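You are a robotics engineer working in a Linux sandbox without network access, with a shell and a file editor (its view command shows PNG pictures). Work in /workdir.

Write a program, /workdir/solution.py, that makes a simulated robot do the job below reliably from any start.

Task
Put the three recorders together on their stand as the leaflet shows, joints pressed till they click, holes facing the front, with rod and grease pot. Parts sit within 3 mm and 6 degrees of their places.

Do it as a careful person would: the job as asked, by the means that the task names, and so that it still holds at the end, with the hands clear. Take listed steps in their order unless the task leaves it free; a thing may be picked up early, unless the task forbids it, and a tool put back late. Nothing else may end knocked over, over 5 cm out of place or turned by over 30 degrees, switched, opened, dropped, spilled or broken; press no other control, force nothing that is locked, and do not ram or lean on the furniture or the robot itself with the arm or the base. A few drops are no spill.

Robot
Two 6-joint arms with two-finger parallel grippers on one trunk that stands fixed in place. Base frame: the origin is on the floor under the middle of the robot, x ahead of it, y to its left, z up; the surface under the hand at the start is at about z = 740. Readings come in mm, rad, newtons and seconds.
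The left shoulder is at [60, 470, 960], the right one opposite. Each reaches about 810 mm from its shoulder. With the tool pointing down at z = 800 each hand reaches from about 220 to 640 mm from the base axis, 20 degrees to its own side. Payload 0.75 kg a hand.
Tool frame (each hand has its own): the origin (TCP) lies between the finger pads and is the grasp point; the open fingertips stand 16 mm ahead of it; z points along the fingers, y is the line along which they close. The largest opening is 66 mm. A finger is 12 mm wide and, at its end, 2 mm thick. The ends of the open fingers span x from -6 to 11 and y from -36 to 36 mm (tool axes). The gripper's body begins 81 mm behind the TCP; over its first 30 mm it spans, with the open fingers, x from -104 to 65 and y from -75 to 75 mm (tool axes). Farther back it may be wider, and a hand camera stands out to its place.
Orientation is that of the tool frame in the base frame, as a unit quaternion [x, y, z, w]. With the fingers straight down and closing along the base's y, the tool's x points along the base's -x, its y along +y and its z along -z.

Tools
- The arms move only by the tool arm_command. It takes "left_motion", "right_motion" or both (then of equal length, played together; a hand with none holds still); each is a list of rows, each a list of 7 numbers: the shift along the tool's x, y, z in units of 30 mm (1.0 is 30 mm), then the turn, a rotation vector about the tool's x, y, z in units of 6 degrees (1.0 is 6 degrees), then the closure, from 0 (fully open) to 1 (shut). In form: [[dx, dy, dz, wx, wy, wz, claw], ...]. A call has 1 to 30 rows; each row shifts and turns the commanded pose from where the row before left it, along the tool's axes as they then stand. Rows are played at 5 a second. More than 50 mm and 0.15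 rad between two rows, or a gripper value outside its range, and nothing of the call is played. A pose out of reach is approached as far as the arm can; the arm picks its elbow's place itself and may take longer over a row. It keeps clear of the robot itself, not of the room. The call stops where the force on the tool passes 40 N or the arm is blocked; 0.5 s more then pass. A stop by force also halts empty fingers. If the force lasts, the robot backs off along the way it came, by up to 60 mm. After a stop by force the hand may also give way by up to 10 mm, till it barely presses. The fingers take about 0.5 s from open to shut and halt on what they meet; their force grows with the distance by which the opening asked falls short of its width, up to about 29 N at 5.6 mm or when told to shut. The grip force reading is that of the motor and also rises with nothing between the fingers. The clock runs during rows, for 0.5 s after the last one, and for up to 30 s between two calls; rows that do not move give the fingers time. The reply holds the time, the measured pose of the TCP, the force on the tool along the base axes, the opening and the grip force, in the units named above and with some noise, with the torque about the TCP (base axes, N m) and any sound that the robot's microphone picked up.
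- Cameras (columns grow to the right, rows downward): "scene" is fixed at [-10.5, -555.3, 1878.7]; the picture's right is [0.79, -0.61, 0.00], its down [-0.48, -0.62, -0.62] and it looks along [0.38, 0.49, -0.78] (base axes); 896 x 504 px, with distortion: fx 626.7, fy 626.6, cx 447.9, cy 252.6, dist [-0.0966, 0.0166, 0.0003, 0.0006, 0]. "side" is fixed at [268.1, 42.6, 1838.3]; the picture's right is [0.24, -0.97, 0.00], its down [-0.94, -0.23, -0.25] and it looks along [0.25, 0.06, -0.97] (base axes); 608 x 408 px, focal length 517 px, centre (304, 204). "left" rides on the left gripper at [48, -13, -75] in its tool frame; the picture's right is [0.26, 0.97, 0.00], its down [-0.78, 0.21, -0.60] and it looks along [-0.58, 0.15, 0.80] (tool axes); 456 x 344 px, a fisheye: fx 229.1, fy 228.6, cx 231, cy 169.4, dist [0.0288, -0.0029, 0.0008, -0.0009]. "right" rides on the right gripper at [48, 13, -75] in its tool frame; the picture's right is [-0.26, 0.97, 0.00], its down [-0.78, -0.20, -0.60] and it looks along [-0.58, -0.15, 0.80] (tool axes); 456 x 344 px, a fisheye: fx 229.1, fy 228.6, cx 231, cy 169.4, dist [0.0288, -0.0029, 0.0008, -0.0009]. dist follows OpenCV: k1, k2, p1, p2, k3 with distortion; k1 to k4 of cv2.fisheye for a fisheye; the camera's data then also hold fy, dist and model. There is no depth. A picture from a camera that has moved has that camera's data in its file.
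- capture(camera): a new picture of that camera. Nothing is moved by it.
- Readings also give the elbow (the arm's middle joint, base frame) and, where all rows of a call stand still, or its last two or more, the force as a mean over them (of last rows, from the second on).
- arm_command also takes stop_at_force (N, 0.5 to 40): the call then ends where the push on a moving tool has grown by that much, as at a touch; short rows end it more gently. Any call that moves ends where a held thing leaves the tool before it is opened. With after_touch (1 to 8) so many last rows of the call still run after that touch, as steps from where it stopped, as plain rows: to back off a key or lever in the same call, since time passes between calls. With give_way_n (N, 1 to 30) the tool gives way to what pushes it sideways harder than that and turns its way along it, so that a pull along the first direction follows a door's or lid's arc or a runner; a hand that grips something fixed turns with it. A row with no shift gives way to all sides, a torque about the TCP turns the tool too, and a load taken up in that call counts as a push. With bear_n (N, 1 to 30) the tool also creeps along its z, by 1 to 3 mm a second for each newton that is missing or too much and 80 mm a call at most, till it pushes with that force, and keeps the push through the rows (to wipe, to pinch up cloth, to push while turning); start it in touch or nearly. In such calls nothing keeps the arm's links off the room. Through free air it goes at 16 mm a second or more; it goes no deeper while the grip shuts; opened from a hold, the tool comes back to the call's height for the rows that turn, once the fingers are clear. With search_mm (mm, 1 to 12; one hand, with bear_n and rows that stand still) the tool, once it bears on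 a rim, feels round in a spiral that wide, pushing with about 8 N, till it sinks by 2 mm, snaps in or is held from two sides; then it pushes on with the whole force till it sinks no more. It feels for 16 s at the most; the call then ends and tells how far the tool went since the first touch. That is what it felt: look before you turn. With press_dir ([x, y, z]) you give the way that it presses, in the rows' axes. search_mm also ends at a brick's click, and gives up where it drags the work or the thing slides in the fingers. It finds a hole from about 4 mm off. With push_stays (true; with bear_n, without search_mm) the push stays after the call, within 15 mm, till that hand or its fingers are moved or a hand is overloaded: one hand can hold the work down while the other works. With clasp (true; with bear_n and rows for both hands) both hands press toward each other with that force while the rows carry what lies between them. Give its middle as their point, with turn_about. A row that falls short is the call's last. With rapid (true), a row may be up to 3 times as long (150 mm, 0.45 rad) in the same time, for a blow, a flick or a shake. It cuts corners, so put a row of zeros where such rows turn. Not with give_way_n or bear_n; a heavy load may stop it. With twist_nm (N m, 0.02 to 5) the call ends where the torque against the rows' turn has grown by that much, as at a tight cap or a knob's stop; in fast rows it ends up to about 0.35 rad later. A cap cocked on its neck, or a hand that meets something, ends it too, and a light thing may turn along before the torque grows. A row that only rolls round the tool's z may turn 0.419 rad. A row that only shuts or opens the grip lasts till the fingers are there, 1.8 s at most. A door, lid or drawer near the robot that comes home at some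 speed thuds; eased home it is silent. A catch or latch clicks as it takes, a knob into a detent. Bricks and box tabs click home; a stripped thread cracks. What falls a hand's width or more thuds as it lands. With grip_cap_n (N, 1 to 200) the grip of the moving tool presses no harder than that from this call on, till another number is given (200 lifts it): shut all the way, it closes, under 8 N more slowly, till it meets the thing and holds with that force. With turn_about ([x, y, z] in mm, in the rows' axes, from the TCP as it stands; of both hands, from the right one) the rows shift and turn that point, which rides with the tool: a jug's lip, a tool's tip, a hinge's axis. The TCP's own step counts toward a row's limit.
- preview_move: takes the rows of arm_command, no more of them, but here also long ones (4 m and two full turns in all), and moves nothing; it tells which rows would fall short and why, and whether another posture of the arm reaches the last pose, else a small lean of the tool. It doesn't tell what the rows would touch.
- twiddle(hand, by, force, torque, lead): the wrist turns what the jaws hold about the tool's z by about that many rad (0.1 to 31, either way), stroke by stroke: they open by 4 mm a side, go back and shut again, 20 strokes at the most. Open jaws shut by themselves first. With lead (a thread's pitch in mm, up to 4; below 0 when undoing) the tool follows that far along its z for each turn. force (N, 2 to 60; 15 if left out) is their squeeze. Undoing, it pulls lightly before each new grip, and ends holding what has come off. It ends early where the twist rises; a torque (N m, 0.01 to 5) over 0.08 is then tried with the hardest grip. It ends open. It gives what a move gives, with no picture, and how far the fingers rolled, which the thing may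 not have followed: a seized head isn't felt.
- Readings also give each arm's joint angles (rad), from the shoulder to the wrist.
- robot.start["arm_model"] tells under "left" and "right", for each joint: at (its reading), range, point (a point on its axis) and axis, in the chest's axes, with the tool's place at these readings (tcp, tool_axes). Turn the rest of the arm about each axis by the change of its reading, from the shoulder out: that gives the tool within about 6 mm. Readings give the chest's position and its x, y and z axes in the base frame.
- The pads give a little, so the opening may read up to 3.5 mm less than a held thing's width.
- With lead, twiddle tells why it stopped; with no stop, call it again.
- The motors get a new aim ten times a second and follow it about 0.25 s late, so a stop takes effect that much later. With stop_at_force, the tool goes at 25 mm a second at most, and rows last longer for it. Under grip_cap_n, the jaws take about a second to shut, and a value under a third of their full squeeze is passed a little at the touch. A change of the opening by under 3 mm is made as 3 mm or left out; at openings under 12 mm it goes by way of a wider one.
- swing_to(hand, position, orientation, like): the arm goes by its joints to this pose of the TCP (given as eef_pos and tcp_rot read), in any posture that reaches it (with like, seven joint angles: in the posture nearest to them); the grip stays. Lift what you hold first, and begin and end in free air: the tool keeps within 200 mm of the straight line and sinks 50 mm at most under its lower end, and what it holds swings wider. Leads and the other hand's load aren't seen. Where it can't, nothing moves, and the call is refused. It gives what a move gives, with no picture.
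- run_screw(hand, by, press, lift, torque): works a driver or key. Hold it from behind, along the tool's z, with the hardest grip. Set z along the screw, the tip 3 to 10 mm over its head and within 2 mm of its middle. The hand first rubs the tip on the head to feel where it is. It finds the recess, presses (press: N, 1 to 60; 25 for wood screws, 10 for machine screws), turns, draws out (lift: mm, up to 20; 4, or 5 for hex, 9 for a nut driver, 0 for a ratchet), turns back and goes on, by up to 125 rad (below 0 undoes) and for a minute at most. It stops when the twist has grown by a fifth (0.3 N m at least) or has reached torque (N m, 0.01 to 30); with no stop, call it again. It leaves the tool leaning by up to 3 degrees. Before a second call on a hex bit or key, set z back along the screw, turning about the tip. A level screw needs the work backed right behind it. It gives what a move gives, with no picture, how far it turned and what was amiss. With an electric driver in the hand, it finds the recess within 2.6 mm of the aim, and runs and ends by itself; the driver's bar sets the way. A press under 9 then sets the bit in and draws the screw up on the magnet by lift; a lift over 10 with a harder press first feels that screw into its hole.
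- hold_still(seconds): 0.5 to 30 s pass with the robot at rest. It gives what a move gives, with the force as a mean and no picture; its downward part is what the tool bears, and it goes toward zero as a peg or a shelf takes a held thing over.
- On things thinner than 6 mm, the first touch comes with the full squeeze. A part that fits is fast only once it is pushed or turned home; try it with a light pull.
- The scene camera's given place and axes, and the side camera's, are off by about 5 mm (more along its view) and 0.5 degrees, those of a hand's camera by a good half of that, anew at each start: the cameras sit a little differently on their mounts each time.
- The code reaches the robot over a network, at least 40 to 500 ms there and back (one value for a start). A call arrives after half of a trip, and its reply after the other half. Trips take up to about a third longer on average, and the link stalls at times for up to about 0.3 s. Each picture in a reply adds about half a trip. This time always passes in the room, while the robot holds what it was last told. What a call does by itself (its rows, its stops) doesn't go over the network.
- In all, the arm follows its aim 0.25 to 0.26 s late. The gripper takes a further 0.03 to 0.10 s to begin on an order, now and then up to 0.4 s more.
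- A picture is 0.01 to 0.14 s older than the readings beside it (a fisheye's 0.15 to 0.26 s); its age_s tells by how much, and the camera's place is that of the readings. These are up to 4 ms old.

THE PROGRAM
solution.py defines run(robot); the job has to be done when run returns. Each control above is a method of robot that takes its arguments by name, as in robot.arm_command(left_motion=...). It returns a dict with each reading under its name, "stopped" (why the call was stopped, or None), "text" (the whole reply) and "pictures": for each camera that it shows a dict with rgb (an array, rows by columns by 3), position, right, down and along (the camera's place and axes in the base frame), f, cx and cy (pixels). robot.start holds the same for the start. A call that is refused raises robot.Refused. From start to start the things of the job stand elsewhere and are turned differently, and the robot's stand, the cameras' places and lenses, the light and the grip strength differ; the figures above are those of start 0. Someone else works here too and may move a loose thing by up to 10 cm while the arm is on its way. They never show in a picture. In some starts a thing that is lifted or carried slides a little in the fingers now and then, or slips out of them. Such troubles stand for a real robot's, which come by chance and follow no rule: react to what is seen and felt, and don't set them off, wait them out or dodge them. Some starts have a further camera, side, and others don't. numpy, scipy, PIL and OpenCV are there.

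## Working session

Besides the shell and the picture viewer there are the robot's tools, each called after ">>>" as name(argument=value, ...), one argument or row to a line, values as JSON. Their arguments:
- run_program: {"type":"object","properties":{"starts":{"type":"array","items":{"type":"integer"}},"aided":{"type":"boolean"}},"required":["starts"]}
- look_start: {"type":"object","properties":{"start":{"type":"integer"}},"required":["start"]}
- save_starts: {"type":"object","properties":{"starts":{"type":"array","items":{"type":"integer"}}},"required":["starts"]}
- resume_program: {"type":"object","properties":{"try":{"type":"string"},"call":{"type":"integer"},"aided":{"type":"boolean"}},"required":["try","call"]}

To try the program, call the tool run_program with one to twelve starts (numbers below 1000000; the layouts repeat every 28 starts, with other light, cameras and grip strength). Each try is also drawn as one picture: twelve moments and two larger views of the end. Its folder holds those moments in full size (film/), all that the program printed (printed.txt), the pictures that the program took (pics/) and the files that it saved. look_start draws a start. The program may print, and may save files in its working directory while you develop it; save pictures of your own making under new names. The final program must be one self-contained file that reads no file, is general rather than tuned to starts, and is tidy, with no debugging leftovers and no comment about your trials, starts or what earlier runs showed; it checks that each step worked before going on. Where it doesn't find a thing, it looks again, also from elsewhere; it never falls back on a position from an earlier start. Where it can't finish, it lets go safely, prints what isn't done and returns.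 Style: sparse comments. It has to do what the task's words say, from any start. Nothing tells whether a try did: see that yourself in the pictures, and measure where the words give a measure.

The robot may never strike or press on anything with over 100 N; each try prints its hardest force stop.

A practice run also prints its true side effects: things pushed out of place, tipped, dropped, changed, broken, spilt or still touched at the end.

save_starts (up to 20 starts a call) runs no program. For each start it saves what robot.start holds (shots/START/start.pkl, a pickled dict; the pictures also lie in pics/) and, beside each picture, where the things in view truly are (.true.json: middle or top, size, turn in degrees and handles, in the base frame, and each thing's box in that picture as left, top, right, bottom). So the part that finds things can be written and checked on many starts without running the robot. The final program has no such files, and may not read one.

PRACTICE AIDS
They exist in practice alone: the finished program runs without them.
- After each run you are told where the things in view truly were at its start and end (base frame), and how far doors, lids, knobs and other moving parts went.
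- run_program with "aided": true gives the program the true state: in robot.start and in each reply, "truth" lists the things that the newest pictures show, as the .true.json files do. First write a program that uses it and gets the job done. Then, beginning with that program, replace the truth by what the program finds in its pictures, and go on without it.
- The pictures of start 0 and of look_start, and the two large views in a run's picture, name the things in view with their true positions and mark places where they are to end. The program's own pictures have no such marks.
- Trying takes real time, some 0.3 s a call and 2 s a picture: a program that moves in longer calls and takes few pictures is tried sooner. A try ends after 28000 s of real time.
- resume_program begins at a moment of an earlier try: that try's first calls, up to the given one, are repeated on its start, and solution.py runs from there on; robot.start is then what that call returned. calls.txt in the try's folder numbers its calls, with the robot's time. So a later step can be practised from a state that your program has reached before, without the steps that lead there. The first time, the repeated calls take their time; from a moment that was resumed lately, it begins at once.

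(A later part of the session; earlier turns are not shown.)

```bash
cd /workdir; ls; wc -l src/*.py; cat src/a_geom.py src/b_kin.py
```

```text
__pycache__
armfit.py
ba.pkl
ba.py
ba1.pkl
ba2.pkl
dump.py
mont.py
mv.py
o1.txt
o2.txt
off.py
old
pics
runs
shapes.py
shots
solution.py
src
start0
t.py
v
  148 src/a_geom.py
   75 src/b_kin.py
  258 src/c_solid.py
  120 src/d_parts.py
   73 src/dev.py
  226 src/e_world.py
  113 src/g_room.py
  134 src/h_motion.py
  128 src/i_plan.py
  204 src/j_job.py
 1479 total
import cv2
import numpy as np
from scipy.spatial.transform import Rotation

EX, EY, EZ = np.eye(3)
DEG = np.pi / 180
HANDS = ("left", "right")


# ---------------------------------------------------------------- geometry

def unit(v):
    v = np.asarray(v, float)
    return v / np.maximum(np.linalg.norm(v, axis=-1, keepdims=True), 1e-12)


def wrap(a):
    return (a + np.pi) % (2 * np.pi) - np.pi


def rot(v):
    return cv2.Rodrigues(np.asarray(v, float))[0]


def rotvec(R):
    return Rotation.from_matrix(R).as_rotvec()


def spin(axis, angle):
    """Rotations about base axis 0, 1 or 2 for an array of angles."""
    i, j = (axis + 1) % 3, (axis + 2) % 3
    R = np.zeros(np.shape(angle) + (3, 3))
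    R[..., axis, axis] = 1
    R[..., i, i] = R[..., j, j] = np.cos(angle)
    R[..., j, i] = np.sin(angle)
    R[..., i, j] = -R[..., j, i]
    return R


def pose(R=np.eye(3), p=(0, 0, 0)):
    T = np.zeros(np.broadcast_shapes(np.shape(R)[:-2], np.shape(p)[:-1]) + (4, 4))
    T[..., :3, :3], T[..., :3, 3], T[..., 3, 3] = R, p, 1
    return T


def inv(T):
    R = np.swapaxes(T[..., :3, :3], -1, -2)
    return pose(R, -(R @ T[..., :3, 3:])[..., 0])


def apply(T, points):
    points = np.asarray(points, float)
    return points @ np.swapaxes(T[..., :3, :3], -1, -2) + (T[..., None, :3, 3] if points.ndim > 1 else T[..., :3, 3])


def adjoint(T):
    """Takes a small motion (shift, turn) from the axes of T to those of its parent."""
    R = T[:3, :3]
    return np.block([[R, np.cross(T[:3, 3], R.T).T], [0 * R, R]])


def shift(x=0.0, y=0.0, z=0.0):
    return pose(p=(x, y, z))


def turn(axis, angle):
    return pose(spin(axis, angle))


def flat(x, y, z, yaw):
    return pose(spin(2, yaw), np.stack(np.broadcast_arrays(x, y, z), -1))


def yaw_of(T):
    return np.arctan2(T[1, 0] - T[0, 1], T[0, 0] + T[1, 1])


def moved(T, by):
    return pose(T[..., :3, :3], T[..., :3, 3] + by)


def twist(v):
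    return pose(rot(v[3:]), v[:3])


def gap_between(A, B):
    """Shift and turn, in the axes of A, that take A to B."""
    D = inv(A) @ B
    return np.r_[D[:3, 3], rotvec(D[:3, :3])]


def tool_pose(p, z, x):
    z = unit(z)
    x = unit(np.asarray(x, float) - z * np.dot(x, z))
    return pose(np.c_[x, np.cross(z, x), z], p)


def heading(a):
    return np.stack([np.cos(a), np.sin(a), 0 * a], -1)


class Lens:
    """Projection between camera axes (right, down, along) and pixels."""

    def __init__(self, picture):
        self.f = np.array([picture["f"], picture.get("fy", picture["f"])], float)
        self.c = np.array([picture["cx"], picture["cy"]], float)
        self.fisheye = picture.get("model") == "fisheye"
        self.dist = np.zeros(5)
        given = picture.get("dist")
        if given is not None:
            self.dist[:len(given)] = given
        self.size = np.array(picture["rgb"].shape[1::-1])

    def project(self, P):
        x, y, z = P[..., 0], P[..., 1], P[..., 2]
        k = self.dist
        if self.fisheye:
            r = np.maximum(np.hypot(x, y), 1e-9)
            t = np.arctan2(r, z)
            t2 = np.minimum(t * t, 2.0)
            s = t * (1 + t2 * (k[0] + t2 * (k[1] + t2 * (k[2] + t2 * k[3])))) / r
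            u, v = x * s, y * s
        else:
            z = np.maximum(z, 1.0)
            x, y = x / z, y / z
            r2 = np.minimum(x * x + y * y, 2.5)
            s = 1 + r2 * (k[0] + r2 * (k[1] + r2 * k[4]))
            u = x * s + 2 * k[2] * x * y + k[3] * (r2 + 2 * x * x)
            v = y * s + k[2] * (r2 + 2 * y * y) + 2 * k[3] * x * y
        return np.stack([u, v], -1) * self.f + self.c

    def rays(self, pixels):
        pixels = np.asarray(pixels, float)
        m = (pixels - self.c) / self.f
        for _ in range(8):
            if self.fisheye:
                t = np.maximum(np.linalg.norm(m, axis=-1, keepdims=True), 1e-9)
                d = np.concatenate([m / t * np.sin(t), np.cos(t)], -1)
            else:
                d = np.concatenate([m, np.ones(m.shape[:-1] + (1,))], -1)
            m = m + (pixels - self.project(d * 100)) / self.f
        return unit(d)


def picture_pose(picture):
    axes = np.c_[picture["right"], picture["down"], picture["along"]]
    return pose(Rotation.from_matrix(axes).as_matrix(), picture["position"])
from a_geom import *

# ---------------------------------------------------------------- kinematics

JOINTS = [0, 1, 3, 4, 5, 6]


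class Chain:
    """Forward and inverse kinematics of one arm for arrays of postures, with its calibration."""

    def __init__(self, start, hand):
        model = start["arm_model"][hand]
        chest = pose(np.array(start["chest axes"], float).T, start["chest position"])
        points = apply(chest, np.array(model["point"])[JOINTS])
        self.sign = np.array([-1, 1, 1, -1, 1, -1.0]) if hand == "left" else np.ones(6)
        self.limits = np.array(model["range"])[JOINTS]
        self.base = pose(p=points[1])
        self.offset = np.zeros(6)
        self.upper = np.linalg.norm(points[2] - points[1])
        self.fore = np.linalg.norm(points[4] - points[2])
        self.hand = np.linalg.norm(apply(chest, model["tcp"]) - points[4])
        d = points[2] - points[1]
        self.bend = np.arctan2(np.hypot(d[0], d[1]), d[2]) - model["at"][1]

    def links(self, q):
        """Poses of the upper arm, the forearm, the wrist and the tool, each with z along it."""
        a = np.moveaxis((q + self.offset) * self.sign, -1, 0)
        upper = self.base @ pose(spin(2, a[0]) @ spin(1, a[1] + self.bend))
        fore = upper @ pose(spin(1, a[2] - self.bend), EZ * self.upper)
        wrist = fore @ pose(spin(2, a[3]), EZ * self.fore)
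        return upper, fore, wrist, wrist @ pose(spin(1, a[4]) @ spin(2, a[5])) @ shift(z=self.hand)

    def forward(self, q):
        return self.links(q)[3]

    def axes(self, q):
        """A point on each joint's axis, and its direction."""
        upper, fore, wrist, tool = self.links(q)
        points = [T[:3, 3] for T in (upper, upper, fore, wrist, wrist, wrist)]
        along = [self.base[:3, 2], upper[:3, 1], fore[:3, 1], fore[:3, 2], wrist[:3, 1], tool[:3, 2]]
        return np.array(points), np.array(along) * self.sign[:, None]

    def jacobian(self, q, about):
        points, along = self.axes(q)
        return np.r_[np.cross(along, about - points).T, along.T]

    def weight(self, q):
        """Torque of the arm's own weight about each joint, in N m."""
        upper, fore, wrist, tool = self.links(q)
        masses = ((0.8, upper, (0, 0, 150), 2), (0.55, fore, (0, 0, 165), 4), (0.9, tool, (-12, 0, -115), 6))
        return sum(-0.00981 * mass * self.jacobian(q, apply(T, at))[2] * (np.arange(6) < n) for mass, T, at, n in masses)

    def inverse(self, T):
        """The two postures (elbow up, wrist bent either way) for each pose; nan where it is out of reach."""
        T = inv(self.base) @ T
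        w = T[..., :3, 3] - T[..., :3, 2] * self.hand
        d = np.linalg.norm(w, axis=-1)
        d = np.where((d > 100) & (d < self.upper + self.fore - 0.01), d, np.nan)
        line = np.arctan2(np.hypot(w[..., 0], w[..., 1]), w[..., 2])
        a0 = np.arctan2(w[..., 1], w[..., 0])
        a1 = line - np.arccos((d * d + self.upper ** 2 - self.fore ** 2) / (2 * d * self.upper)) - self.bend
        a12 = line + np.arccos((d * d + self.fore ** 2 - self.upper ** 2) / (2 * d * self.fore))
        M = spin(1, -a12) @ spin(2, -a0) @ T[..., :3, :3]
        found = [np.stack([a0, a1, a12 - a1, np.arctan2(s * M[..., 1, 2], s * M[..., 0, 2]),
                           s * np.arccos(np.clip(M[..., 2, 2], -1, 1)),
                           np.arctan2(s * M[..., 2, 1], -s * M[..., 2, 0])], -1) for s in (1, -1)]
        return np.array(found) * self.sign - self.offset

    def slack(self, q):
        """How far a posture is from the nearest end of a joint's range."""
        return np.nan_to_num(np.minimum(q - self.limits[:, 0], self.limits[:, 1] - q).min(-1), nan=-1.0)

    def nearest(self, T, q):
        a, b = self.inverse(T)
        return np.where((np.abs(a - q).sum(-1) < np.abs(b - q).sum(-1))[..., None], a, b)
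```

```bash
cd /workdir; cat src/c_solid.py src/d_parts.py
```

```text
from b_kin import *
from scipy.spatial import ConvexHull

# ---------------------------------------------------------------- solids

COLOURS = {
    "other": (120, 115, 105), "table": (105, 115, 135), "stand": (102, 64, 55), "oak": (168, 120, 72),
    "peg": (150, 103, 62), "brass": (150, 112, 50), "cork": (180, 128, 78), "cream": (205, 195, 160),
    "brown": (82, 58, 52), "black": (60, 56, 54), "felt": (76, 48, 48), "red": (185, 72, 62),
    "lid": (65, 95, 150), "pot": (150, 140, 120), "dark": (42, 35, 33), "paper": (205, 192, 165),
    "robot": (66, 60, 60),
}
PAINT = {name: i for i, name in enumerate(COLOURS)}
TABLE_Z = 740.0


def slabs(normals, offsets, o, d):
    """Distance along the rays to a convex solid, inf where they miss."""
    slope = d @ normals.T
    t = -(normals @ o + offsets) / np.where(np.abs(slope) < 1e-9, 1e-9, slope)
    near = np.where(slope < 0, t, -np.inf).max(1)
    far = np.where(slope < 0, np.inf, t).min(1)
    return np.where((near <= far) & (far > 0), np.maximum(near, 0), np.inf)


class Hull:
    """A convex solid of one colour."""

    def __init__(self, corners, colour):
        self.corners = np.array(corners, float)
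        self.paint = PAINT[colour]
        hull = ConvexHull(self.corners)
        planes = hull.equations
        self.planes = planes[np.unique(planes.round(4), axis=0, return_index=True)[1]]
        self.edges = [(*self.corners[np.delete(hull.simplices[i], k)], planes[i, :3], planes[j, :3])
                      for i in range(len(planes)) for k, j in enumerate(hull.neighbors[i])
                      if j > i and planes[i, :3] @ planes[j, :3] < 0.9999]

    def hit(self, o, d):
        return slabs(self.planes[:, :3], self.planes[:, 3], o, d), np.full(len(d), self.paint)

    def distance(self, points):
        return (points @ self.planes[:, :3].T + self.planes[:, 3]).max(-1)

    def outline(self, eye, pitch):
        points, tangents = [np.zeros((0, 3))], [np.zeros((0, 3))]
        for a, b, n1, n2 in self.edges:
            if (n1 @ (eye - a) > 0) != (n2 @ (eye - a) > 0):
                n = int(np.linalg.norm(b - a) / (pitch * np.linalg.norm(eye - (a + b) / 2)) + 0.5)
                points.append(a + np.outer((np.arange(n) + 0.5) / max(n, 1), b - a))
                tangents.append(np.tile(unit(b - a), (n, 1)))
        return np.concatenate(points), np.concatenate(tangents)


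def box(xs, ys, zs, colour):
    return Hull([(x, y, z) for x in xs for y in ys for z in zs], colour)


def board(a, b, h, bevel, colour):
    rings = [(bevel, 0), (0, bevel), (0, h - bevel), (bevel, h)]
    return Hull([(x * (a - d), y * (b - d), z) for d, z in rings for x in (-1, 1) for y in (-1, 1)], colour)


class Lathe:
    """A solid of revolution about z. Rows are (z, radius, colour up to the next row), from the bottom up the outside."""

    def __init__(self, rows, at=(0, 0, 0)):
        self.at = np.array(at, float)
        self.z = np.array([row[0] for row in rows], float) + 1e-3 * np.arange(len(rows))
        self.r = np.array([row[1] for row in rows], float)
        self.paint = np.array([PAINT[row[2]] for row in rows[:-1]])
        self.dz, self.dr = np.diff(self.z), np.diff(self.r)
        self.slope = self.dr / self.dz
        self.low, self.high = np.minimum(self.z[:-1], self.z[1:]), np.maximum(self.z[:-1], self.z[1:])
        r = self.r.max()
        self.bounds = -np.array([r, r, self.z.max(), r, r, -self.z.min()])
        self.corners = self.at + [(x, y, z) for x in (-r, r) for y in (-r, r) for z in (self.z.min(), self.z.max())]

    def hit(self, o, d):
        o = o - self.at
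        depth = slabs(np.r_[np.eye(3), -np.eye(3)], self.bounds, o, d)
        paint = np.zeros(len(d), int)
        near = np.flatnonzero(np.isfinite(depth))
        if len(near):
            d = d[near]
            r0 = self.r[:-1] + self.slope * (o[2] - self.z[:-1])
            rise = d[:, 2:] * self.slope
            a = d[:, :1] ** 2 + d[:, 1:2] ** 2 - rise ** 2
            b = d[:, :2] @ o[:2, None] - rise * r0
            square = b * b - a * (o[:2] @ o[:2] - r0 ** 2)
            root = np.sqrt(np.maximum(square, 0))
            t = (-b - np.sign(self.dz) * root) / np.where(a == 0, 1e-12, a)
            z = o[2] + t * d[:, 2:]
            t = np.where((square > 0) & (t > 0) & (z >= self.low) & (z <= self.high), t, np.inf)
            depth[near], paint[near] = t.min(1), self.paint[t.argmin(1)]
        return depth, paint

    def distance(self, points):
        """Distance to the cylinder that encloses the solid."""
        p = points - self.at
        out = np.hypot(p[..., 0], p[..., 1]) + self.bounds[0]
        beyond = np.maximum(p[..., 2] + self.bounds[2], self.bounds[5] - p[..., 2])
        return np.hypot(np.maximum(out, 0), np.maximum(beyond, 0)) + np.minimum(np.maximum(out, beyond), 0)

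    def outline(self, eye, pitch):
        eye = eye - self.at
        away, towards = max(np.hypot(eye[0], eye[1]), 1e-6), np.arctan2(eye[1], eye[0])
        step = pitch * np.hypot(away, eye[2] - self.z.mean())
        offset = -self.dr * (eye[2] - self.z[:-1]) - self.dz * self.r[:-1]
        count = np.ceil(2 * np.pi * self.r[1:-1] / step).astype(int)
        i = np.repeat(np.arange(1, len(self.r) - 1), count)
        a = 2 * np.pi * (np.arange(len(i)) - np.repeat(np.cumsum(count) - count, count)) / count[i - 1]
        below, above = (self.dz[k] * away * np.cos(a) + offset[k] > 0 for k in (i - 1, i))
        keep = (below != above) | (below & (self.paint[i - 1] != self.paint[i]))
        i, a = i[keep], a[keep] + towards
        points = [np.c_[self.r[i] * np.cos(a), self.r[i] * np.sin(a), self.z[i]]]
        tangents = [np.c_[-np.sin(a), np.cos(a), 0 * a]]
        c = -offset / (self.dz * away)
        count = np.where((np.abs(c) < 1) & (self.dz > 0.3), np.hypot(self.dz, self.dr) / step + 0.7, 0).astype(int)
        i = np.repeat(np.arange(len(c)), count)
        u = (np.arange(len(i)) - np.repeat(np.cumsum(count) - count, count) + 0.5) / count[i]
        r, z = self.r[i] + u * self.dr[i], self.z[i] + u * self.dz[i]
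        for side in (1, -1):
            a = towards + side * np.arccos(c[i])
            points.append(np.c_[r * np.cos(a), r * np.sin(a), z])
            tangents.append(unit(np.c_[self.dr[i] * np.cos(a), self.dr[i] * np.sin(a), self.dz[i]]))
        return np.concatenate(points) + self.at, np.concatenate(tangents)


def cast(scene, eye, rays):
    """Depth, paint and index in scene of what each ray meets. scene lists (solids, pose)."""
    depth = np.where(rays[:, 2] < -0.02, (TABLE_Z - eye[2]) / np.minimum(rays[:, 2], -0.02), 1e5)
    x, y = (eye[:2] + depth[:, None] * rays[:, :2]).T
    paint = np.where((x > 270) & (x < 740) & (np.abs(y - 100) < 620) & (depth < 1e5), PAINT["table"], PAINT["other"])
    owner = np.full(len(rays), -1)
    for k, (solids, T) in enumerate(scene):
        o, d = (eye - T[:3, 3]) @ T[:3, :3], rays @ T[:3, :3]
        for solid in solids:
            centre = solid.corners.mean(0)
            along = d @ (centre - o)
            reach = ((solid.corners - centre) ** 2).sum(1).max()
            near = np.flatnonzero((centre - o) @ (centre - o) - np.maximum(along, 0) ** 2 < reach)
            if len(near):
                t, colour = solid.hit(o, d[near])
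                first = t < depth[near]
                near = near[first]
                depth[near], paint[near], owner[near] = t[first], colour[first], k
    return depth, paint, owner


# ---------------------------------------------------------------- pictures and edges

GAMMA = 1.8
OPPONENT = np.array([[1 / 3, 1 / 3, 1 / 3], [1.3, 0, -1.3], [-1.3, 2.6, -1.3]], np.float32)
PALETTE = np.array(list(COLOURS.values()), np.float32)
ACROSS = np.arange(-3.5, 4)


def tones(rgb):
    """Brightness and two colour axes, in which shading matters little."""
    return np.log(np.asarray(rgb, np.float32) + 20) @ OPPONENT.T


def sample(image, pixels):
    pixels = np.asarray(pixels, np.float32)
    grid = pixels.reshape(len(pixels), -1, 2)
    found = cv2.remap(image, grid[..., 0], grid[..., 1], cv2.INTER_LINEAR, borderMode=cv2.BORDER_REPLICATE)
    return found.reshape(pixels.shape[:-1] + image.shape[2:])


class View:
    """One picture, prepared for fitting."""

    def __init__(self, camera, picture):
        self.camera = camera
        self.rgb = np.asarray(picture["rgb"], np.float32)
        self.lens = Lens(picture)
        self.read = picture_pose(picture)

    def project(self, C, points):
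        return self.lens.project((points - C[:3, 3]) @ C[:3, :3])

    def rays(self, C, pixels):
        return self.lens.rays(pixels) @ C[:3, :3].T

    def inside(self, pixels, margin=5):
        ok = np.all((pixels > margin) & (pixels < self.lens.size - 1 - margin), -1)
        if self.lens.fisheye:
            ok &= np.linalg.norm(pixels - self.lens.c, axis=-1) < 0.52 * self.lens.size[0] - margin
        return ok


class Edges:
    """Points on the visible outlines of a scene, each with the tones expected across it."""

    def __init__(self, view, C, scene, wanted, spacing=5.0):
        eye = C[:3, 3]
        parts = [(np.zeros((0, 3)), np.zeros((0, 3)), np.zeros(0, int))]
        for k in wanted:
            solids, T = scene[k]
            for solid in solids:
                p, t = solid.outline((eye - T[:3, 3]) @ T[:3, :3], spacing / view.lens.f[0])
                parts.append((apply(T, p), t @ T[:3, :3].T, np.full(len(p), k)))
        points, tangents, owner = (np.concatenate(c) for c in zip(*parts))
        pixels = view.project(C, points)
        keep = view.inside(pixels) & ((points - eye) @ C[:3, 2] > 10)
        points, tangents, owner, pixels = points[keep], tangents[keep], owner[keep], pixels[keep]
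        along = unit(view.project(C, points + 0.1 * tangents) - pixels)
        normals = np.c_[-along[:, 1], along[:, 0]]
        ray = unit(points - eye)
        side = view.rays(C, pixels + normals) - ray
        rays = unit(ray[:, None] + np.r_[ACROSS, 0][:, None] * side[:, None]).reshape(-1, 3)
        depth, paint, met = (a.reshape(-1, len(ACROSS) + 1) for a in cast(scene, eye, rays))
        far = np.linalg.norm(points - eye, axis=1)
        keep = (met[:, 3:5] == owner[:, None]).any(1) & (depth[:, -1] > far - 0.7)
        depth, paint, met = depth[:, :-1], paint[:, :-1], met[:, :-1]
        contrast = np.linalg.norm(tones(PALETTE[paint[:, 3]]) - tones(PALETTE[paint[:, 4]]), axis=1)
        keep &= (contrast > 0.2) & (paint != PAINT["robot"]).all(1)
        keep &= ((met == owner[:, None]) | (depth > far[:, None] * 0.9 - 5)).all(1)
        self.points, self.pixels, self.normals = points[keep], pixels[keep], normals[keep]
        self.owner, self.paint = owner[keep], paint[keep]
        self.outward = ((met[:, 3] == owner) * 1.0 - (met[:, 4] == owner))[keep]

    def __len__(self):
        return len(self.points)

    def expected(self, view):
        """Colours across each edge; where the background is not modelled they come from the picture."""
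        beyond = sample(view.rgb, self.pixels[:, None] + 4.5 * np.sign(ACROSS)[:, None] * self.normals[:, None])
        return np.where((self.paint == PAINT["other"])[..., None], beyond, PALETTE[self.paint])

    def peaks(self, view, reach):
        """Shifts of the edges found along the normals, and how like the expected edge each is."""
        colours = self.expected(view)
        light = colours ** GAMMA
        level = light[:, 2:6].mean(1, keepdims=True) + 20 ** GAMMA
        blur = np.exp(-(np.arange(-4, 5)[:, None] - np.arange(-3, 4)) ** 2 / 1.6 - np.arange(-3, 4) ** 2 / 12)
        along = self.normals[:, ::-1] * (1, -1)
        line = self.pixels[:, None] + np.arange(-reach - 5.5, reach + 6)[:, None] * self.normals[:, None]
        profile = sum(sample(view.rgb, line + k * along[:, None]) for k in (-1.2, 0, 1.2)) / 3

        def correlate(seen, wanted):
            windows = np.lib.stride_tricks.sliding_window_view(np.diff(seen, axis=1), 9, axis=1)
            template = blur @ np.diff(wanted, axis=1)
            return np.einsum("nsck,nkc->ns", windows, template), windows, np.sqrt((template ** 2).sum((1, 2)))[:, None]

        strength = correlate(profile ** GAMMA / level @ OPPONENT.T, light / level @ OPPONENT.T)[0]
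        likeness, windows, size = correlate(tones(profile), tones(colours))
        energy = np.einsum("nsck,k->ns", windows ** 2, np.array([0.2, 0.5, 0.8, 1, 1, 1, 0.8, 0.5, 0.2]))
        likeness *= (size > 0.2) / np.maximum(size, 0.2) / np.sqrt(energy + (0.03 + 0.06 * size) ** 2)
        a, b, c = strength[:, :-2], strength[:, 1:-1], strength[:, 2:]
        is_peak = (b > a) & (b >= c) & (b > 0)
        shifts = np.arange(-reach, reach + 1) + np.where(is_peak, 0.5 * (a - c) / np.minimum(a - 2 * b + c, -1e-9), 0)
        return shifts, np.where(is_peak, np.clip((likeness[:, 1:-1] - 0.45) / 0.35, 0, 1), 0)

    def motion(self, view, C):
        """Pixel motion of each point per unit of its own motion in the room (n x 2 x 3)."""
        return np.stack([(view.project(C, self.points + 0.05 * e) - self.pixels) / 0.05 for e in np.eye(3)], -1)
from c_solid import *

# ---------------------------------------------------------------- the things of the job

# Each recorder is the brown one scaled: (across, along).
SCALES = {"brown": (1.0, 1.0), "cream": (0.76, 0.689), "black": (0.635, 0.521)}
TRIM = {"brown": "cream", "cream": "brown", "black": "cream"}
STAND_TOP = 24.0
PEGS = {"brown": (-88.5, 6.7, 86.0), "cream": (-16.0, 4.7, 66.0), "black": (46.3, 3.8, 55.0)}
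RING, SOCKET = (98.5, -24.0), (102.5, 28.2)
LOW_TENON, TOP_TENON = 16.8, 20.8


def foot_shape(colour):
    k, n = SCALES[colour]
    top, trim = 104.5 * n, TRIM[colour]
    rows = [(0, 8 * k, trim), (0, 21 * k, trim), (8.7 * k, 21 * k, trim), (8.7 * k, 19.3 * k, colour)]
    rows += [(z * n, r * k, colour) for z, r in ((20, 15.5), (34, 12.3), (54, 11.7), (80, 16.8), (92, 17.7), (104.5, 15.8))]
    return [Lathe(rows + [(top, 10.7 * k, "dark"), (top - LOW_TENON * k, 10.7 * k, "dark"), (top - LOW_TENON * k, 0, "dark")])]


def middle_shape(colour):
    k, n = SCALES[colour]
    a, b = LOW_TENON * k, LOW_TENON * k + 190 * n
    top = b + TOP_TENON * k
    return [Lathe([(0, 0, "dark"), (0, 7 * k, "cork"), (0, 9.5 * k, "cork"), (a, 9.5 * k, colour), (a, 12.4 * k, colour),
                   (b, 14.6 * k, colour), (b, 11.6 * k, "cork"), (top, 11.6 * k, "cork"), (top, 8 * k, "dark"), (top, 0, "dark")])]


def head_shape(colour):
    k, n = SCALES[colour]

    def band(z, below, above):
        a, b, trim = z * n - 2 * k, z * n + 2 * k, TRIM[colour]
        return [(a, below * k, trim), (a, 16.6 * k, trim), (b, 16.6 * k, trim), (b, above * k, colour)]

    def wood(*profile):
        return [(z * n, r * k, colour) for z, r in profile]

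    socket = [(TOP_TENON * k, 0, "dark"), (TOP_TENON * k, 12.8 * k, "dark"), (0, 12.8 * k, colour)]
    return [Lathe(socket + wood((0, 16), (9.8, 19), (27.8, 18.1)) + band(44.3, 14.3, 15.1) + band(126.4, 15.7, 15.1)
                  + wood((141.3, 18.1), (157, 15.4), (178, 9), (178, 0)))]


def rod_shape():
    return [Lathe([(0, 0, "oak"), (0, 2.6, "oak"), (171.6, 2.6, "red"), (171.6, 4.6, "red"), (174.6, 6.6, "red"),
                   (221.6, 6.6, "red"), (224.6, 4.6, "red"), (224.6, 0, "red")])]


def pot_shape():
    return [Lathe([(0, 0, "pot"), (0, 14.4, "pot"), (13.2, 14.4, "lid"), (13.2, 14.9, "lid"), (20.6, 14.9, "lid"), (20.6, 0, "lid")])]


def stand_shape():
    h = STAND_TOP
    pegs = [Lathe([(h, 0, "peg"), (h, r, "peg"), (top - 5, r, "peg"), (top, 0.57 * r, "peg"), (top, 0, "peg")], (x, 0, 0))
            for x, r, top in PEGS.values()]
    ring = Lathe([(h, 15.5, "brass"), (h, 20.2, "brass"), (30, 20.2, "brass"), (30, 15.5, "brass"), (h, 15.5, "brass")], (*RING, 0))
    socket = Lathe([(h, 0, "brown"), (h, 8.2, "brown"), (61, 8.2, "brass"), (62, 8.2, "brass"), (62, 3.7, "dark"),
                    (h + 1, 3.7, "dark"), (h + 1, 0, "dark")], (*SOCKET, 0))
    return [board(125, 55, h, 4, "stand"), *pegs, ring, socket]


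def leaflet_shape():
    return [Hull([(x, y, z) for x in (-210, 210) for y, z in ((-96, 0), (-90, 0), (44, 265), (48, 262))], "paper")]


# What lies on the rests: its place across and along, the radius of its cradles and where they stand.
RESTS = {
    "long rest": ((106.5, 110), {"black middle": (-78.5, -3, 9, (-40, 36)), "brown middle": (-23.5, -3, 14, (-74, 71)),
                                 "cream middle": (31.5, -3, 11, (-52, 47)), "rod": (86, -3, 5, (-84, 88))}),
    "short rest": ((97.5, 65), {"brown head": (-67.5, 0, 16, (-30, 28)), "black head": (2.5, 0, 10, (-15, 15)),
                                "cream head": (67.5, 0, 12, (-19, 19))}),
}
CRADLE_Z = 31.8


def rest_shape(name):
    (a, b), things = RESTS[name]
    cradles = [box((x - r - 3.5, x + r + 3.5), (y - 4, y + 4), (8, CRADLE_Z - 0.5 * r), "felt")
               for x, _, r, ys in things.values() for y in ys]
    return [board(a, b, 8.5, 2.5, "oak"), *cradles]


def shapes():
    found = {"stand": stand_shape(), "leaflet": leaflet_shape(), "pot": pot_shape(), "rod": rod_shape()}
    found.update({name: rest_shape(name) for name in RESTS})
    for colour in SCALES:
        found.update({colour + " foot": foot_shape(colour), colour + " middle": middle_shape(colour),
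                      colour + " head": head_shape(colour)})
    return found


# ---------------------------------------------------------------- the robot's own shape

def finger_shape(side):
    blade = [(x, y, 16.5) for x in (-2.5, 11) for y in (-0.7, 3.5)]
    blade += [(-27, 6, -58), (-26, 30, -58), (21, 3.5, -38), (20, 25, -34), (20, 6, -84), (22, 31, -84), (-26, 6, -84), (-26, 31, -84)]
    bump = [(19.5 + 13 * np.cos(a), y, -50 + 13 * np.sin(a)) for a in np.arange(8) * np.pi / 4 for y in (3.5, 28)]
    return [Hull(np.array(corners) * (1, side, 1), "robot") for corners in (blade, bump)]


def tube(radius, start, end):
    return Lathe([(start, 0, "robot"), (start, radius, "robot"), (end, radius, "robot"), (end, 0, "robot")])


FINGERS = {side: finger_shape(side) for side in (1, -1)}
PALM = [box((-32, 32), (-76, 76), (-113, -80), "robot"), box((-32, 32), (-34, 34), (-225, -113), "robot"),
        box((-116, -32), (-28, 28), (-155, -92), "robot"), box((32, 66), (-28, 28), (-108, -76), "robot")]
UPPER_ARM, FOREARM = [tube(65, -60, 330)], [tube(45, -40, 330)]
PLATFORM = [box((-400, 235), (-700, 700), (500, 840), "robot")]
TURRET = [tube(110, -150, 20)]

# Balls (x, y, z, radius) that fill a finger, from its tip back, and the rest of the hand.
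FINGER_BALLS = np.array([(x, 1 + 16 * t, 15 - 73 * t, 1.2 + 9 * t) for t in (0, 0.1, 0.22, 0.38, 0.58, 0.82)
                         for x in (-18 * t, 9 + 8 * t)] + [(19.5, 16, -50, 14), (-12, 19, -70, 14), (10, 19, -70, 14)])
PALM_BALLS = np.array([(x, y, -97, 18) for x in (-12, 12) for y in range(-60, 61, 24)]
                      + [(50, -13, -84, 17), (50, 13, -84, 17), (-90, 0, -122, 29), (-55, 0, -125, 24),
                         (0, 0, -135, 36), (0, 0, -168, 36), (0, 0, -200, 42)], float)
FOREARM_BALLS = np.array([(0, 0, z, 38) for z in range(50, 300, 45)] + [(0, 0, 0, 55)], float)
```

```bash
cd /workdir; cat src/e_world.py src/g_room.py
```

```text
from d_parts import *

# ---------------------------------------------------------------- what the robot believes

def spread(shifts, turns):
    """Standard deviations of a pose, from mm and degrees."""
    return np.r_[np.broadcast_to(shifts, 3), np.broadcast_to(turns, 3) * DEG]


OFFSETS = np.array([1.0, 0.4, 0.4, 2.5, 2.0, 1.5]) * DEG
BASE = spread((5, 4, 2), (0.3, 0.3, 0.01))
PLAY = spread(0.35, 0.08)
MISFIT = np.diag(np.r_[spread(0.15, 0.1), 0.4] ** 2)


class Node:
    """A thing or a camera, posed in its parent (the room if there is none). Its error is six numbers of the state."""

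    size = 6

    def __init__(self, name, solids=()):
        self.name, self.solids = name, solids
        self.parent, self.local, self.at = None, None, None
        if solids:
            corners = np.concatenate([s.corners for s in solids])
            self.centre = (corners.min(0) + corners.max(0)) / 2
            self.reach = np.linalg.norm(corners - self.centre, axis=1).max()
            self.length, self.radius = corners[:, 2].max(), corners[:, 0].max()

    @property
    def pose(self):
        return self.local if self.parent is None else self.parent.pose @ self.local

    @property
    def middle(self):
        return apply(self.pose, self.centre)

    def within(self, other):
        return self is other or self.parent is not None and self.parent.within(other)

    def jacobian(self, n):
        J = np.zeros((6, n)) if self.parent is None else self.parent.jacobian(n)
        J[:, self.at] = adjoint(self.pose)
        return J

    def nudge(self, x):
        self.local = self.local @ twist(x)


class Arm(Node):
    """An arm's readings, corrected by joint offsets, the place of its base and some play."""

    size = 18

    def __init__(self, start, hand):
        super().__init__(hand)
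        self.chain, self.nominal = Chain(start, hand), Chain(start, hand)
        self.play, self.trim = np.zeros(6), np.eye(4)
        self.load, self.closure = None, 0.0
        self.lean = np.zeros(6)
        self.note(start)

    def note(self, reply):
        self.q = np.array(reply[self.name + "_joint angles"])[JOINTS]
        self.gap = reply[self.name + "_finger_gap"]
        self.read = pose(Rotation.from_quat(reply[self.name + "_tcp_rot"]).as_matrix(), reply[self.name + "_eef_pos"])
        self.refresh()

    def refresh(self):
        self.local = self.chain.forward(self.q) @ inv(self.nominal.forward(self.q)) @ self.read @ self.trim @ twist(self.play)

    def jacobian(self, n):
        J = np.zeros((6, n))
        J[:, self.at] = np.c_[self.chain.jacobian(self.q, np.zeros(3)), adjoint(self.chain.base), adjoint(self.local)]
        return J

    def nudge(self, x):
        self.chain.offset = self.chain.offset + x[:6]
        self.chain.base = self.chain.base @ twist(x[6:12])
        self.play = self.play + x[12:]
        self.refresh()

    def scene(self, q=None):
        upper, fore, _, tool = self.chain.links(self.q if q is None else q)
        tool = self.local if q is None else tool
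        fingers = [(solids, tool @ shift(y=side * self.gap / 2)) for side, solids in FINGERS.items()]
        return fingers + [(PALM, tool), (FOREARM, fore), (UPPER_ARM, upper)]


class World:
    """A Kalman filter over the calibration of arms and cameras and the poses of all things."""

    def __init__(self, start):
        self.arms = {hand: Arm(start, hand) for hand in HANDS}
        self.cameras = {name: Node(name) for name in start["pictures"]}
        self.things = {name: Node(name, solids) for name, solids in shapes().items()}
        self.nodes = [*self.arms.values(), *self.cameras.values(), *self.things.values()]
        self.n = 0
        for node in self.nodes:
            node.at = slice(self.n, self.n + node.size)
            self.n += node.size
        self.P = np.zeros((self.n, self.n))
        self.mounts = {}
        for arm in self.arms.values():
            self.P[arm.at, arm.at] = np.diag(np.r_[OFFSETS, BASE, PLAY] ** 2)
        for name, camera in self.cameras.items():
            C = picture_pose(start["pictures"][name])
            if name in HANDS:
                self.mounts[name] = inv(self.arms[name].read) @ C
                self.put(camera, self.arms[name], self.mounts[name], spread(3, 0.4))
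            else:
                self.put(camera, None, C, spread((5, 5, 9), 0.5))

    def put(self, node, parent, local, doubt):
        """Forget where node was. doubt is a covariance or standard deviations in its own axes."""
        node.parent, node.local = parent, local
        self.P[node.at] = self.P[:, node.at] = 0
        self.loosen(node, doubt)

    def loosen(self, node, doubt):
        self.P[node.at, node.at] += np.diag(doubt ** 2) if doubt.ndim == 1 else doubt

    def hand_on(self, node, parent):
        """Give node another parent where it stands."""
        F = np.eye(self.n)
        F[node.at] = adjoint(inv(node.pose)) @ (node.jacobian(self.n) - (parent.jacobian(self.n) if parent else 0))
        self.P = F @ self.P @ F.T
        node.parent, node.local = parent, inv(parent.pose) @ node.pose if parent else node.pose

    def doubt(self, node, other, T):
        """Covariance of the motion of node against other, about and along the pose T."""
        A = adjoint(inv(T)) @ (node.jacobian(self.n) - other.jacobian(self.n))
        return A @ self.P @ A.T

    def note(self, reply):
        for arm in self.arms.values():
            before = arm.read
            arm.note(reply)
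            step = np.abs(gap_between(before, arm.read) * (1, 1, 1, 150, 150, 150)).max()
            kept = np.exp(-step / 150)
            play = slice(arm.at.stop - 6, arm.at.stop)
            self.P[play] *= kept
            self.P[:, play] *= kept
            self.P[play, play] += np.diag((1 - kept ** 2) * PLAY ** 2)
            arm.play = arm.play * kept
            arm.refresh()

    def view(self, camera, picture):
        view = View(camera, picture)
        if camera in HANDS:
            arm = self.arms[camera]
            # A picture's pose is finer than the arm's own reading.
            arm.trim = inv(arm.read) @ view.read @ inv(self.mounts[camera])
            arm.refresh()
        return view

    def nudge(self, x):
        for node in self.nodes:
            if node.local is not None:
                node.nudge(x[node.at])

    def placed(self):
        return [thing for thing in self.things.values() if thing.local is not None]

    def scene(self, camera=None):
        scene = [(thing.solids, thing.pose) for thing in self.placed()]
        for hand, arm in self.arms.items():
            scene += arm.scene()[:2 if hand == camera else None]
        return scene

    def leverage(self, view, C, camera, edges, things):
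        """For each thing: its edges, how they move with it (or swell), and how it moves with the state."""
        pull = np.einsum("ni,nij->nj", edges.normals, edges.motion(view, C))
        for k in np.unique(edges.owner):
            i = np.flatnonzero(edges.owner == k)
            middle = things[k].middle
            J = np.c_[pull[i], np.cross(edges.points[i] - middle, pull[i]), edges.outward[i]]
            A = adjoint(pose(p=-middle)) @ (things[k].jacobian(self.n) - camera.jacobian(self.n))
            yield things[k], i, J, A

    def align(self, view, wanted):
        """Pull the state onto the edges in a picture, coarse to fine."""
        things, camera = self.placed(), self.cameras[view.camera]
        total, information, support, width = np.zeros(self.n), np.zeros((self.n, self.n)), {}, None
        while width != 1.0:
            C = camera.pose
            edges = Edges(view, C, self.scene(view.camera), [k for k, t in enumerate(things) if t in wanted], 4.0)
            groups = [g for g in self.leverage(view, C, camera, edges, things) if len(g[1]) >= 5]
            if not groups:
                break
            gates = [np.sqrt(((J[:, :6] @ (A @ self.P @ A.T)) * J[:, :6]).sum(1)) for _, _, J, A in groups]
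            widest = np.clip(1.3 * max(np.percentile(gate, 80) for gate in gates), 1.7, 22)
            width = widest if width is None else max(0.68 * width, 1.0)
            gates = [np.clip(1.3 * gate, 1.7, widest) * width / widest for gate in gates]
            shifts, likeness = edges.peaks(view, int(2.5 * width) + 2)
            x = np.zeros(self.n)
            for _ in range(3):
                information, pull = np.zeros((self.n, self.n)), np.zeros(self.n)
                for (thing, i, J, A), gate in zip(groups, gates):
                    gate = np.maximum(gate, 1.0)
                    near = likeness[i] * np.exp(-0.5 * ((shifts[i] - (J[:, :6] @ (A @ x))[:, None]) / gate[:, None]) ** 2)
                    mass = near.sum(1)
                    weighted = J.T * (mass / (mass + 0.1) / gate ** 2)
                    H = weighted @ J
                    damp = np.linalg.inv(np.eye(7) + H @ MISFIT)
                    information += A.T @ (damp @ H)[:6, :6] @ A
                    pull += A.T @ (damp @ weighted @ ((near * shifts[i]).sum(1) / (mass + 1e-9)))[:6]
                    support[thing] = (len(i), (mass > 0.25).mean())
                x = np.linalg.solve(np.eye(self.n) + self.P @ information, self.P @ pull - total)
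            self.nudge(x)
            total += x
        return total, information, support

    def fit(self, view, wanted=None):
        """Learn from a picture. Returns for each thing in view how many edge points it has and what share was seen."""
        wanted, report = set(wanted or self.placed()), {}
        while True:
            total, information, support = self.align(view, wanted)
            report.update(support)
            absent = {thing for thing, (_, share) in support.items() if share < 0.35}
            if not absent:
                P = np.linalg.solve(np.eye(self.n) + self.P @ information, self.P)
                self.P = (P + P.T) / 2
                return report
            self.nudge(-total)
            wanted -= absent
from e_world import *

# ---------------------------------------------------------------- clearance and paths

FAR = 40.0
REACHES = np.array([600, 600, 500, 200, 220, 120.0])


def finger_balls(gap):
    return np.concatenate([(FINGER_BALLS + (0, gap / 2, 0, 0)) * (1, side, 1, 1) for side in (1, -1)])


def hand_balls(gap):
    return np.r_[finger_balls(gap), PALM_BALLS]


def load_balls(thing, held):
    """Balls that fill a turned thing which sits at held in the tool."""
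    r = thing.radius
    z = np.linspace(0.6 * r, thing.length - 0.6 * r, int(thing.length / 12) + 1)
    return np.c_[apply(held, np.outer(z, EZ)), np.full(len(z), r)]


def clearance(T, balls, scene, floor=True):
    """Least distance (up to FAR) from the balls, placed at each pose of T, to the scene and the table."""
    points, radii = apply(T, balls[:, :3]), balls[:, 3]
    least = np.minimum(points[..., 2] - radii - TABLE_Z if floor else FAR, np.full(points.shape[:-1], FAR))
    for solids, S in scene:
        local = apply(inv(S), points)
        corners = np.concatenate([s.corners for s in solids])
        outside = np.maximum(corners.min(0) - local, local - corners.max(0)).max(-1)
        near = np.nonzero(outside - radii < least)
        if len(near[0]):
            least[near] = np.minimum(least[near], np.min([s.distance(local[near]) for s in solids], 0) - radii[near[-1]])
    return least.min(-1)


class Room:
    """What one arm has to keep clear of."""

    def __init__(self, world, arm, gap=None, skip=(), alone=False, held=None):
        self.chain = arm.chain
        other, = [a for a in world.arms.values() if a is not arm]
        self.scene = [(t.solids, t.pose) for t in world.placed()
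                      if t not in skip and not t.within(arm) and not (alone and t.within(other))]
        self.scene += [(PLATFORM, np.eye(4))] + [(TURRET, a.chain.base) for a in (arm, other)]
        if not alone:
            self.scene += other.scene()
        self.balls = hand_balls(arm.gap if gap is None else gap)
        if held is None and arm.load is not None and arm.load not in skip:
            held = (arm.load, arm.load.local)
        if held:
            self.balls = np.r_[self.balls, load_balls(*held)]

    def clear(self, q):
        """Clearance for each posture; -1 where the arm can't take it."""
        found = np.full(q.shape[:-1], -1.0)
        ok = (self.chain.slack(q) > 0.04) & (q[..., 2] > 0.25) & (q[..., 2] < 2.85)
        if ok.any():
            upper, fore, wrist, tool = self.chain.links(q[ok])
            own = clearance(inv(wrist) @ tool, PALM_BALLS[:-3], [([tube(24, -300, -45)], np.eye(4))], floor=False)
            least = np.minimum(clearance(tool, self.balls, self.scene), clearance(fore, FOREARM_BALLS, self.scene))
            found[ok] = np.where(own > 0, least, -1)
        return found

    def passable(self, a, b, ends, margin):
        """Whether the straight way between two postures is clear. Near the ends (posture, clearance) less will do."""
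        q = np.linspace(a, b, int(np.abs(b - a) @ REACHES / 22) + 2)
        if np.abs(q[:, 4]).min() < 0.15 and abs(b[3] - a[3]) > abs(b[4] - a[4]) + 0.1:
            return False
        need = np.min([np.minimum(margin, has - 2 + 0.12 * (np.abs(q - end) @ REACHES)) for end, has in ends], 0)
        return all((self.clear(q[k]) >= need[k]).all() for k in (slice(2, None, 5), slice(None)))

    def route(self, start, goal, rng, margin=22.0):
        """Postures that lead from start to goal (RRT-Connect, then short cuts), or None."""
        ends = [(q, self.clear(q[None])[0]) for q in (start, goal)]
        if self.passable(start, goal, ends, margin):
            return [start, goal]
        trees = [[(start, None)], [(goal, None)]]
        low, high = self.chain.limits.T
        for k in range(500):
            grown, other = trees[k % 2], trees[1 - k % 2]
            centre = start + (goal - start) * rng.random() - (0, 0.25, 0.15, 0, 0, 0)
            q = np.clip(centre + rng.normal(size=6) * (0.3, 0.3, 0.3, 0.6, 0.6, 0.6) * (0.6 + k / 250), low + 0.1, high - 0.1)
            if self.clear(q[None])[0] < margin:
                continue
            links = []
            for tree in (grown, other):
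                near = sorted(tree, key=lambda node: np.abs(node[0] - q) @ REACHES)[:2]
                links.append(next((node for node in near if self.passable(node[0], q, ends, margin)), None))
                if links[-1] is not None:
                    tree.append((q, links[-1]))
            if all(link is not None for link in links):
                halves = [[], []]
                for half, node in zip(halves, (trees[0][-1], trees[1][-1][1])):
                    while node is not None:
                        half.append(node[0])
                        node = node[1]
                return self.shorten(halves[0][::-1] + halves[1], ends, margin)
        return None

    def shorten(self, path, ends, margin):
        k = 1
        while k < len(path) - 1:
            if self.passable(path[k - 1], path[k + 1], ends, margin):
                del path[k]
                continue
            for share in (0.5, 0.3):
                q = path[k] + share * ((path[k - 1] + path[k + 1]) / 2 - path[k])
                if all(self.passable(q, path[k + side], ends, margin) for side in (-1, 1)):
                    path[k] = q
            k += 1
        return path
```

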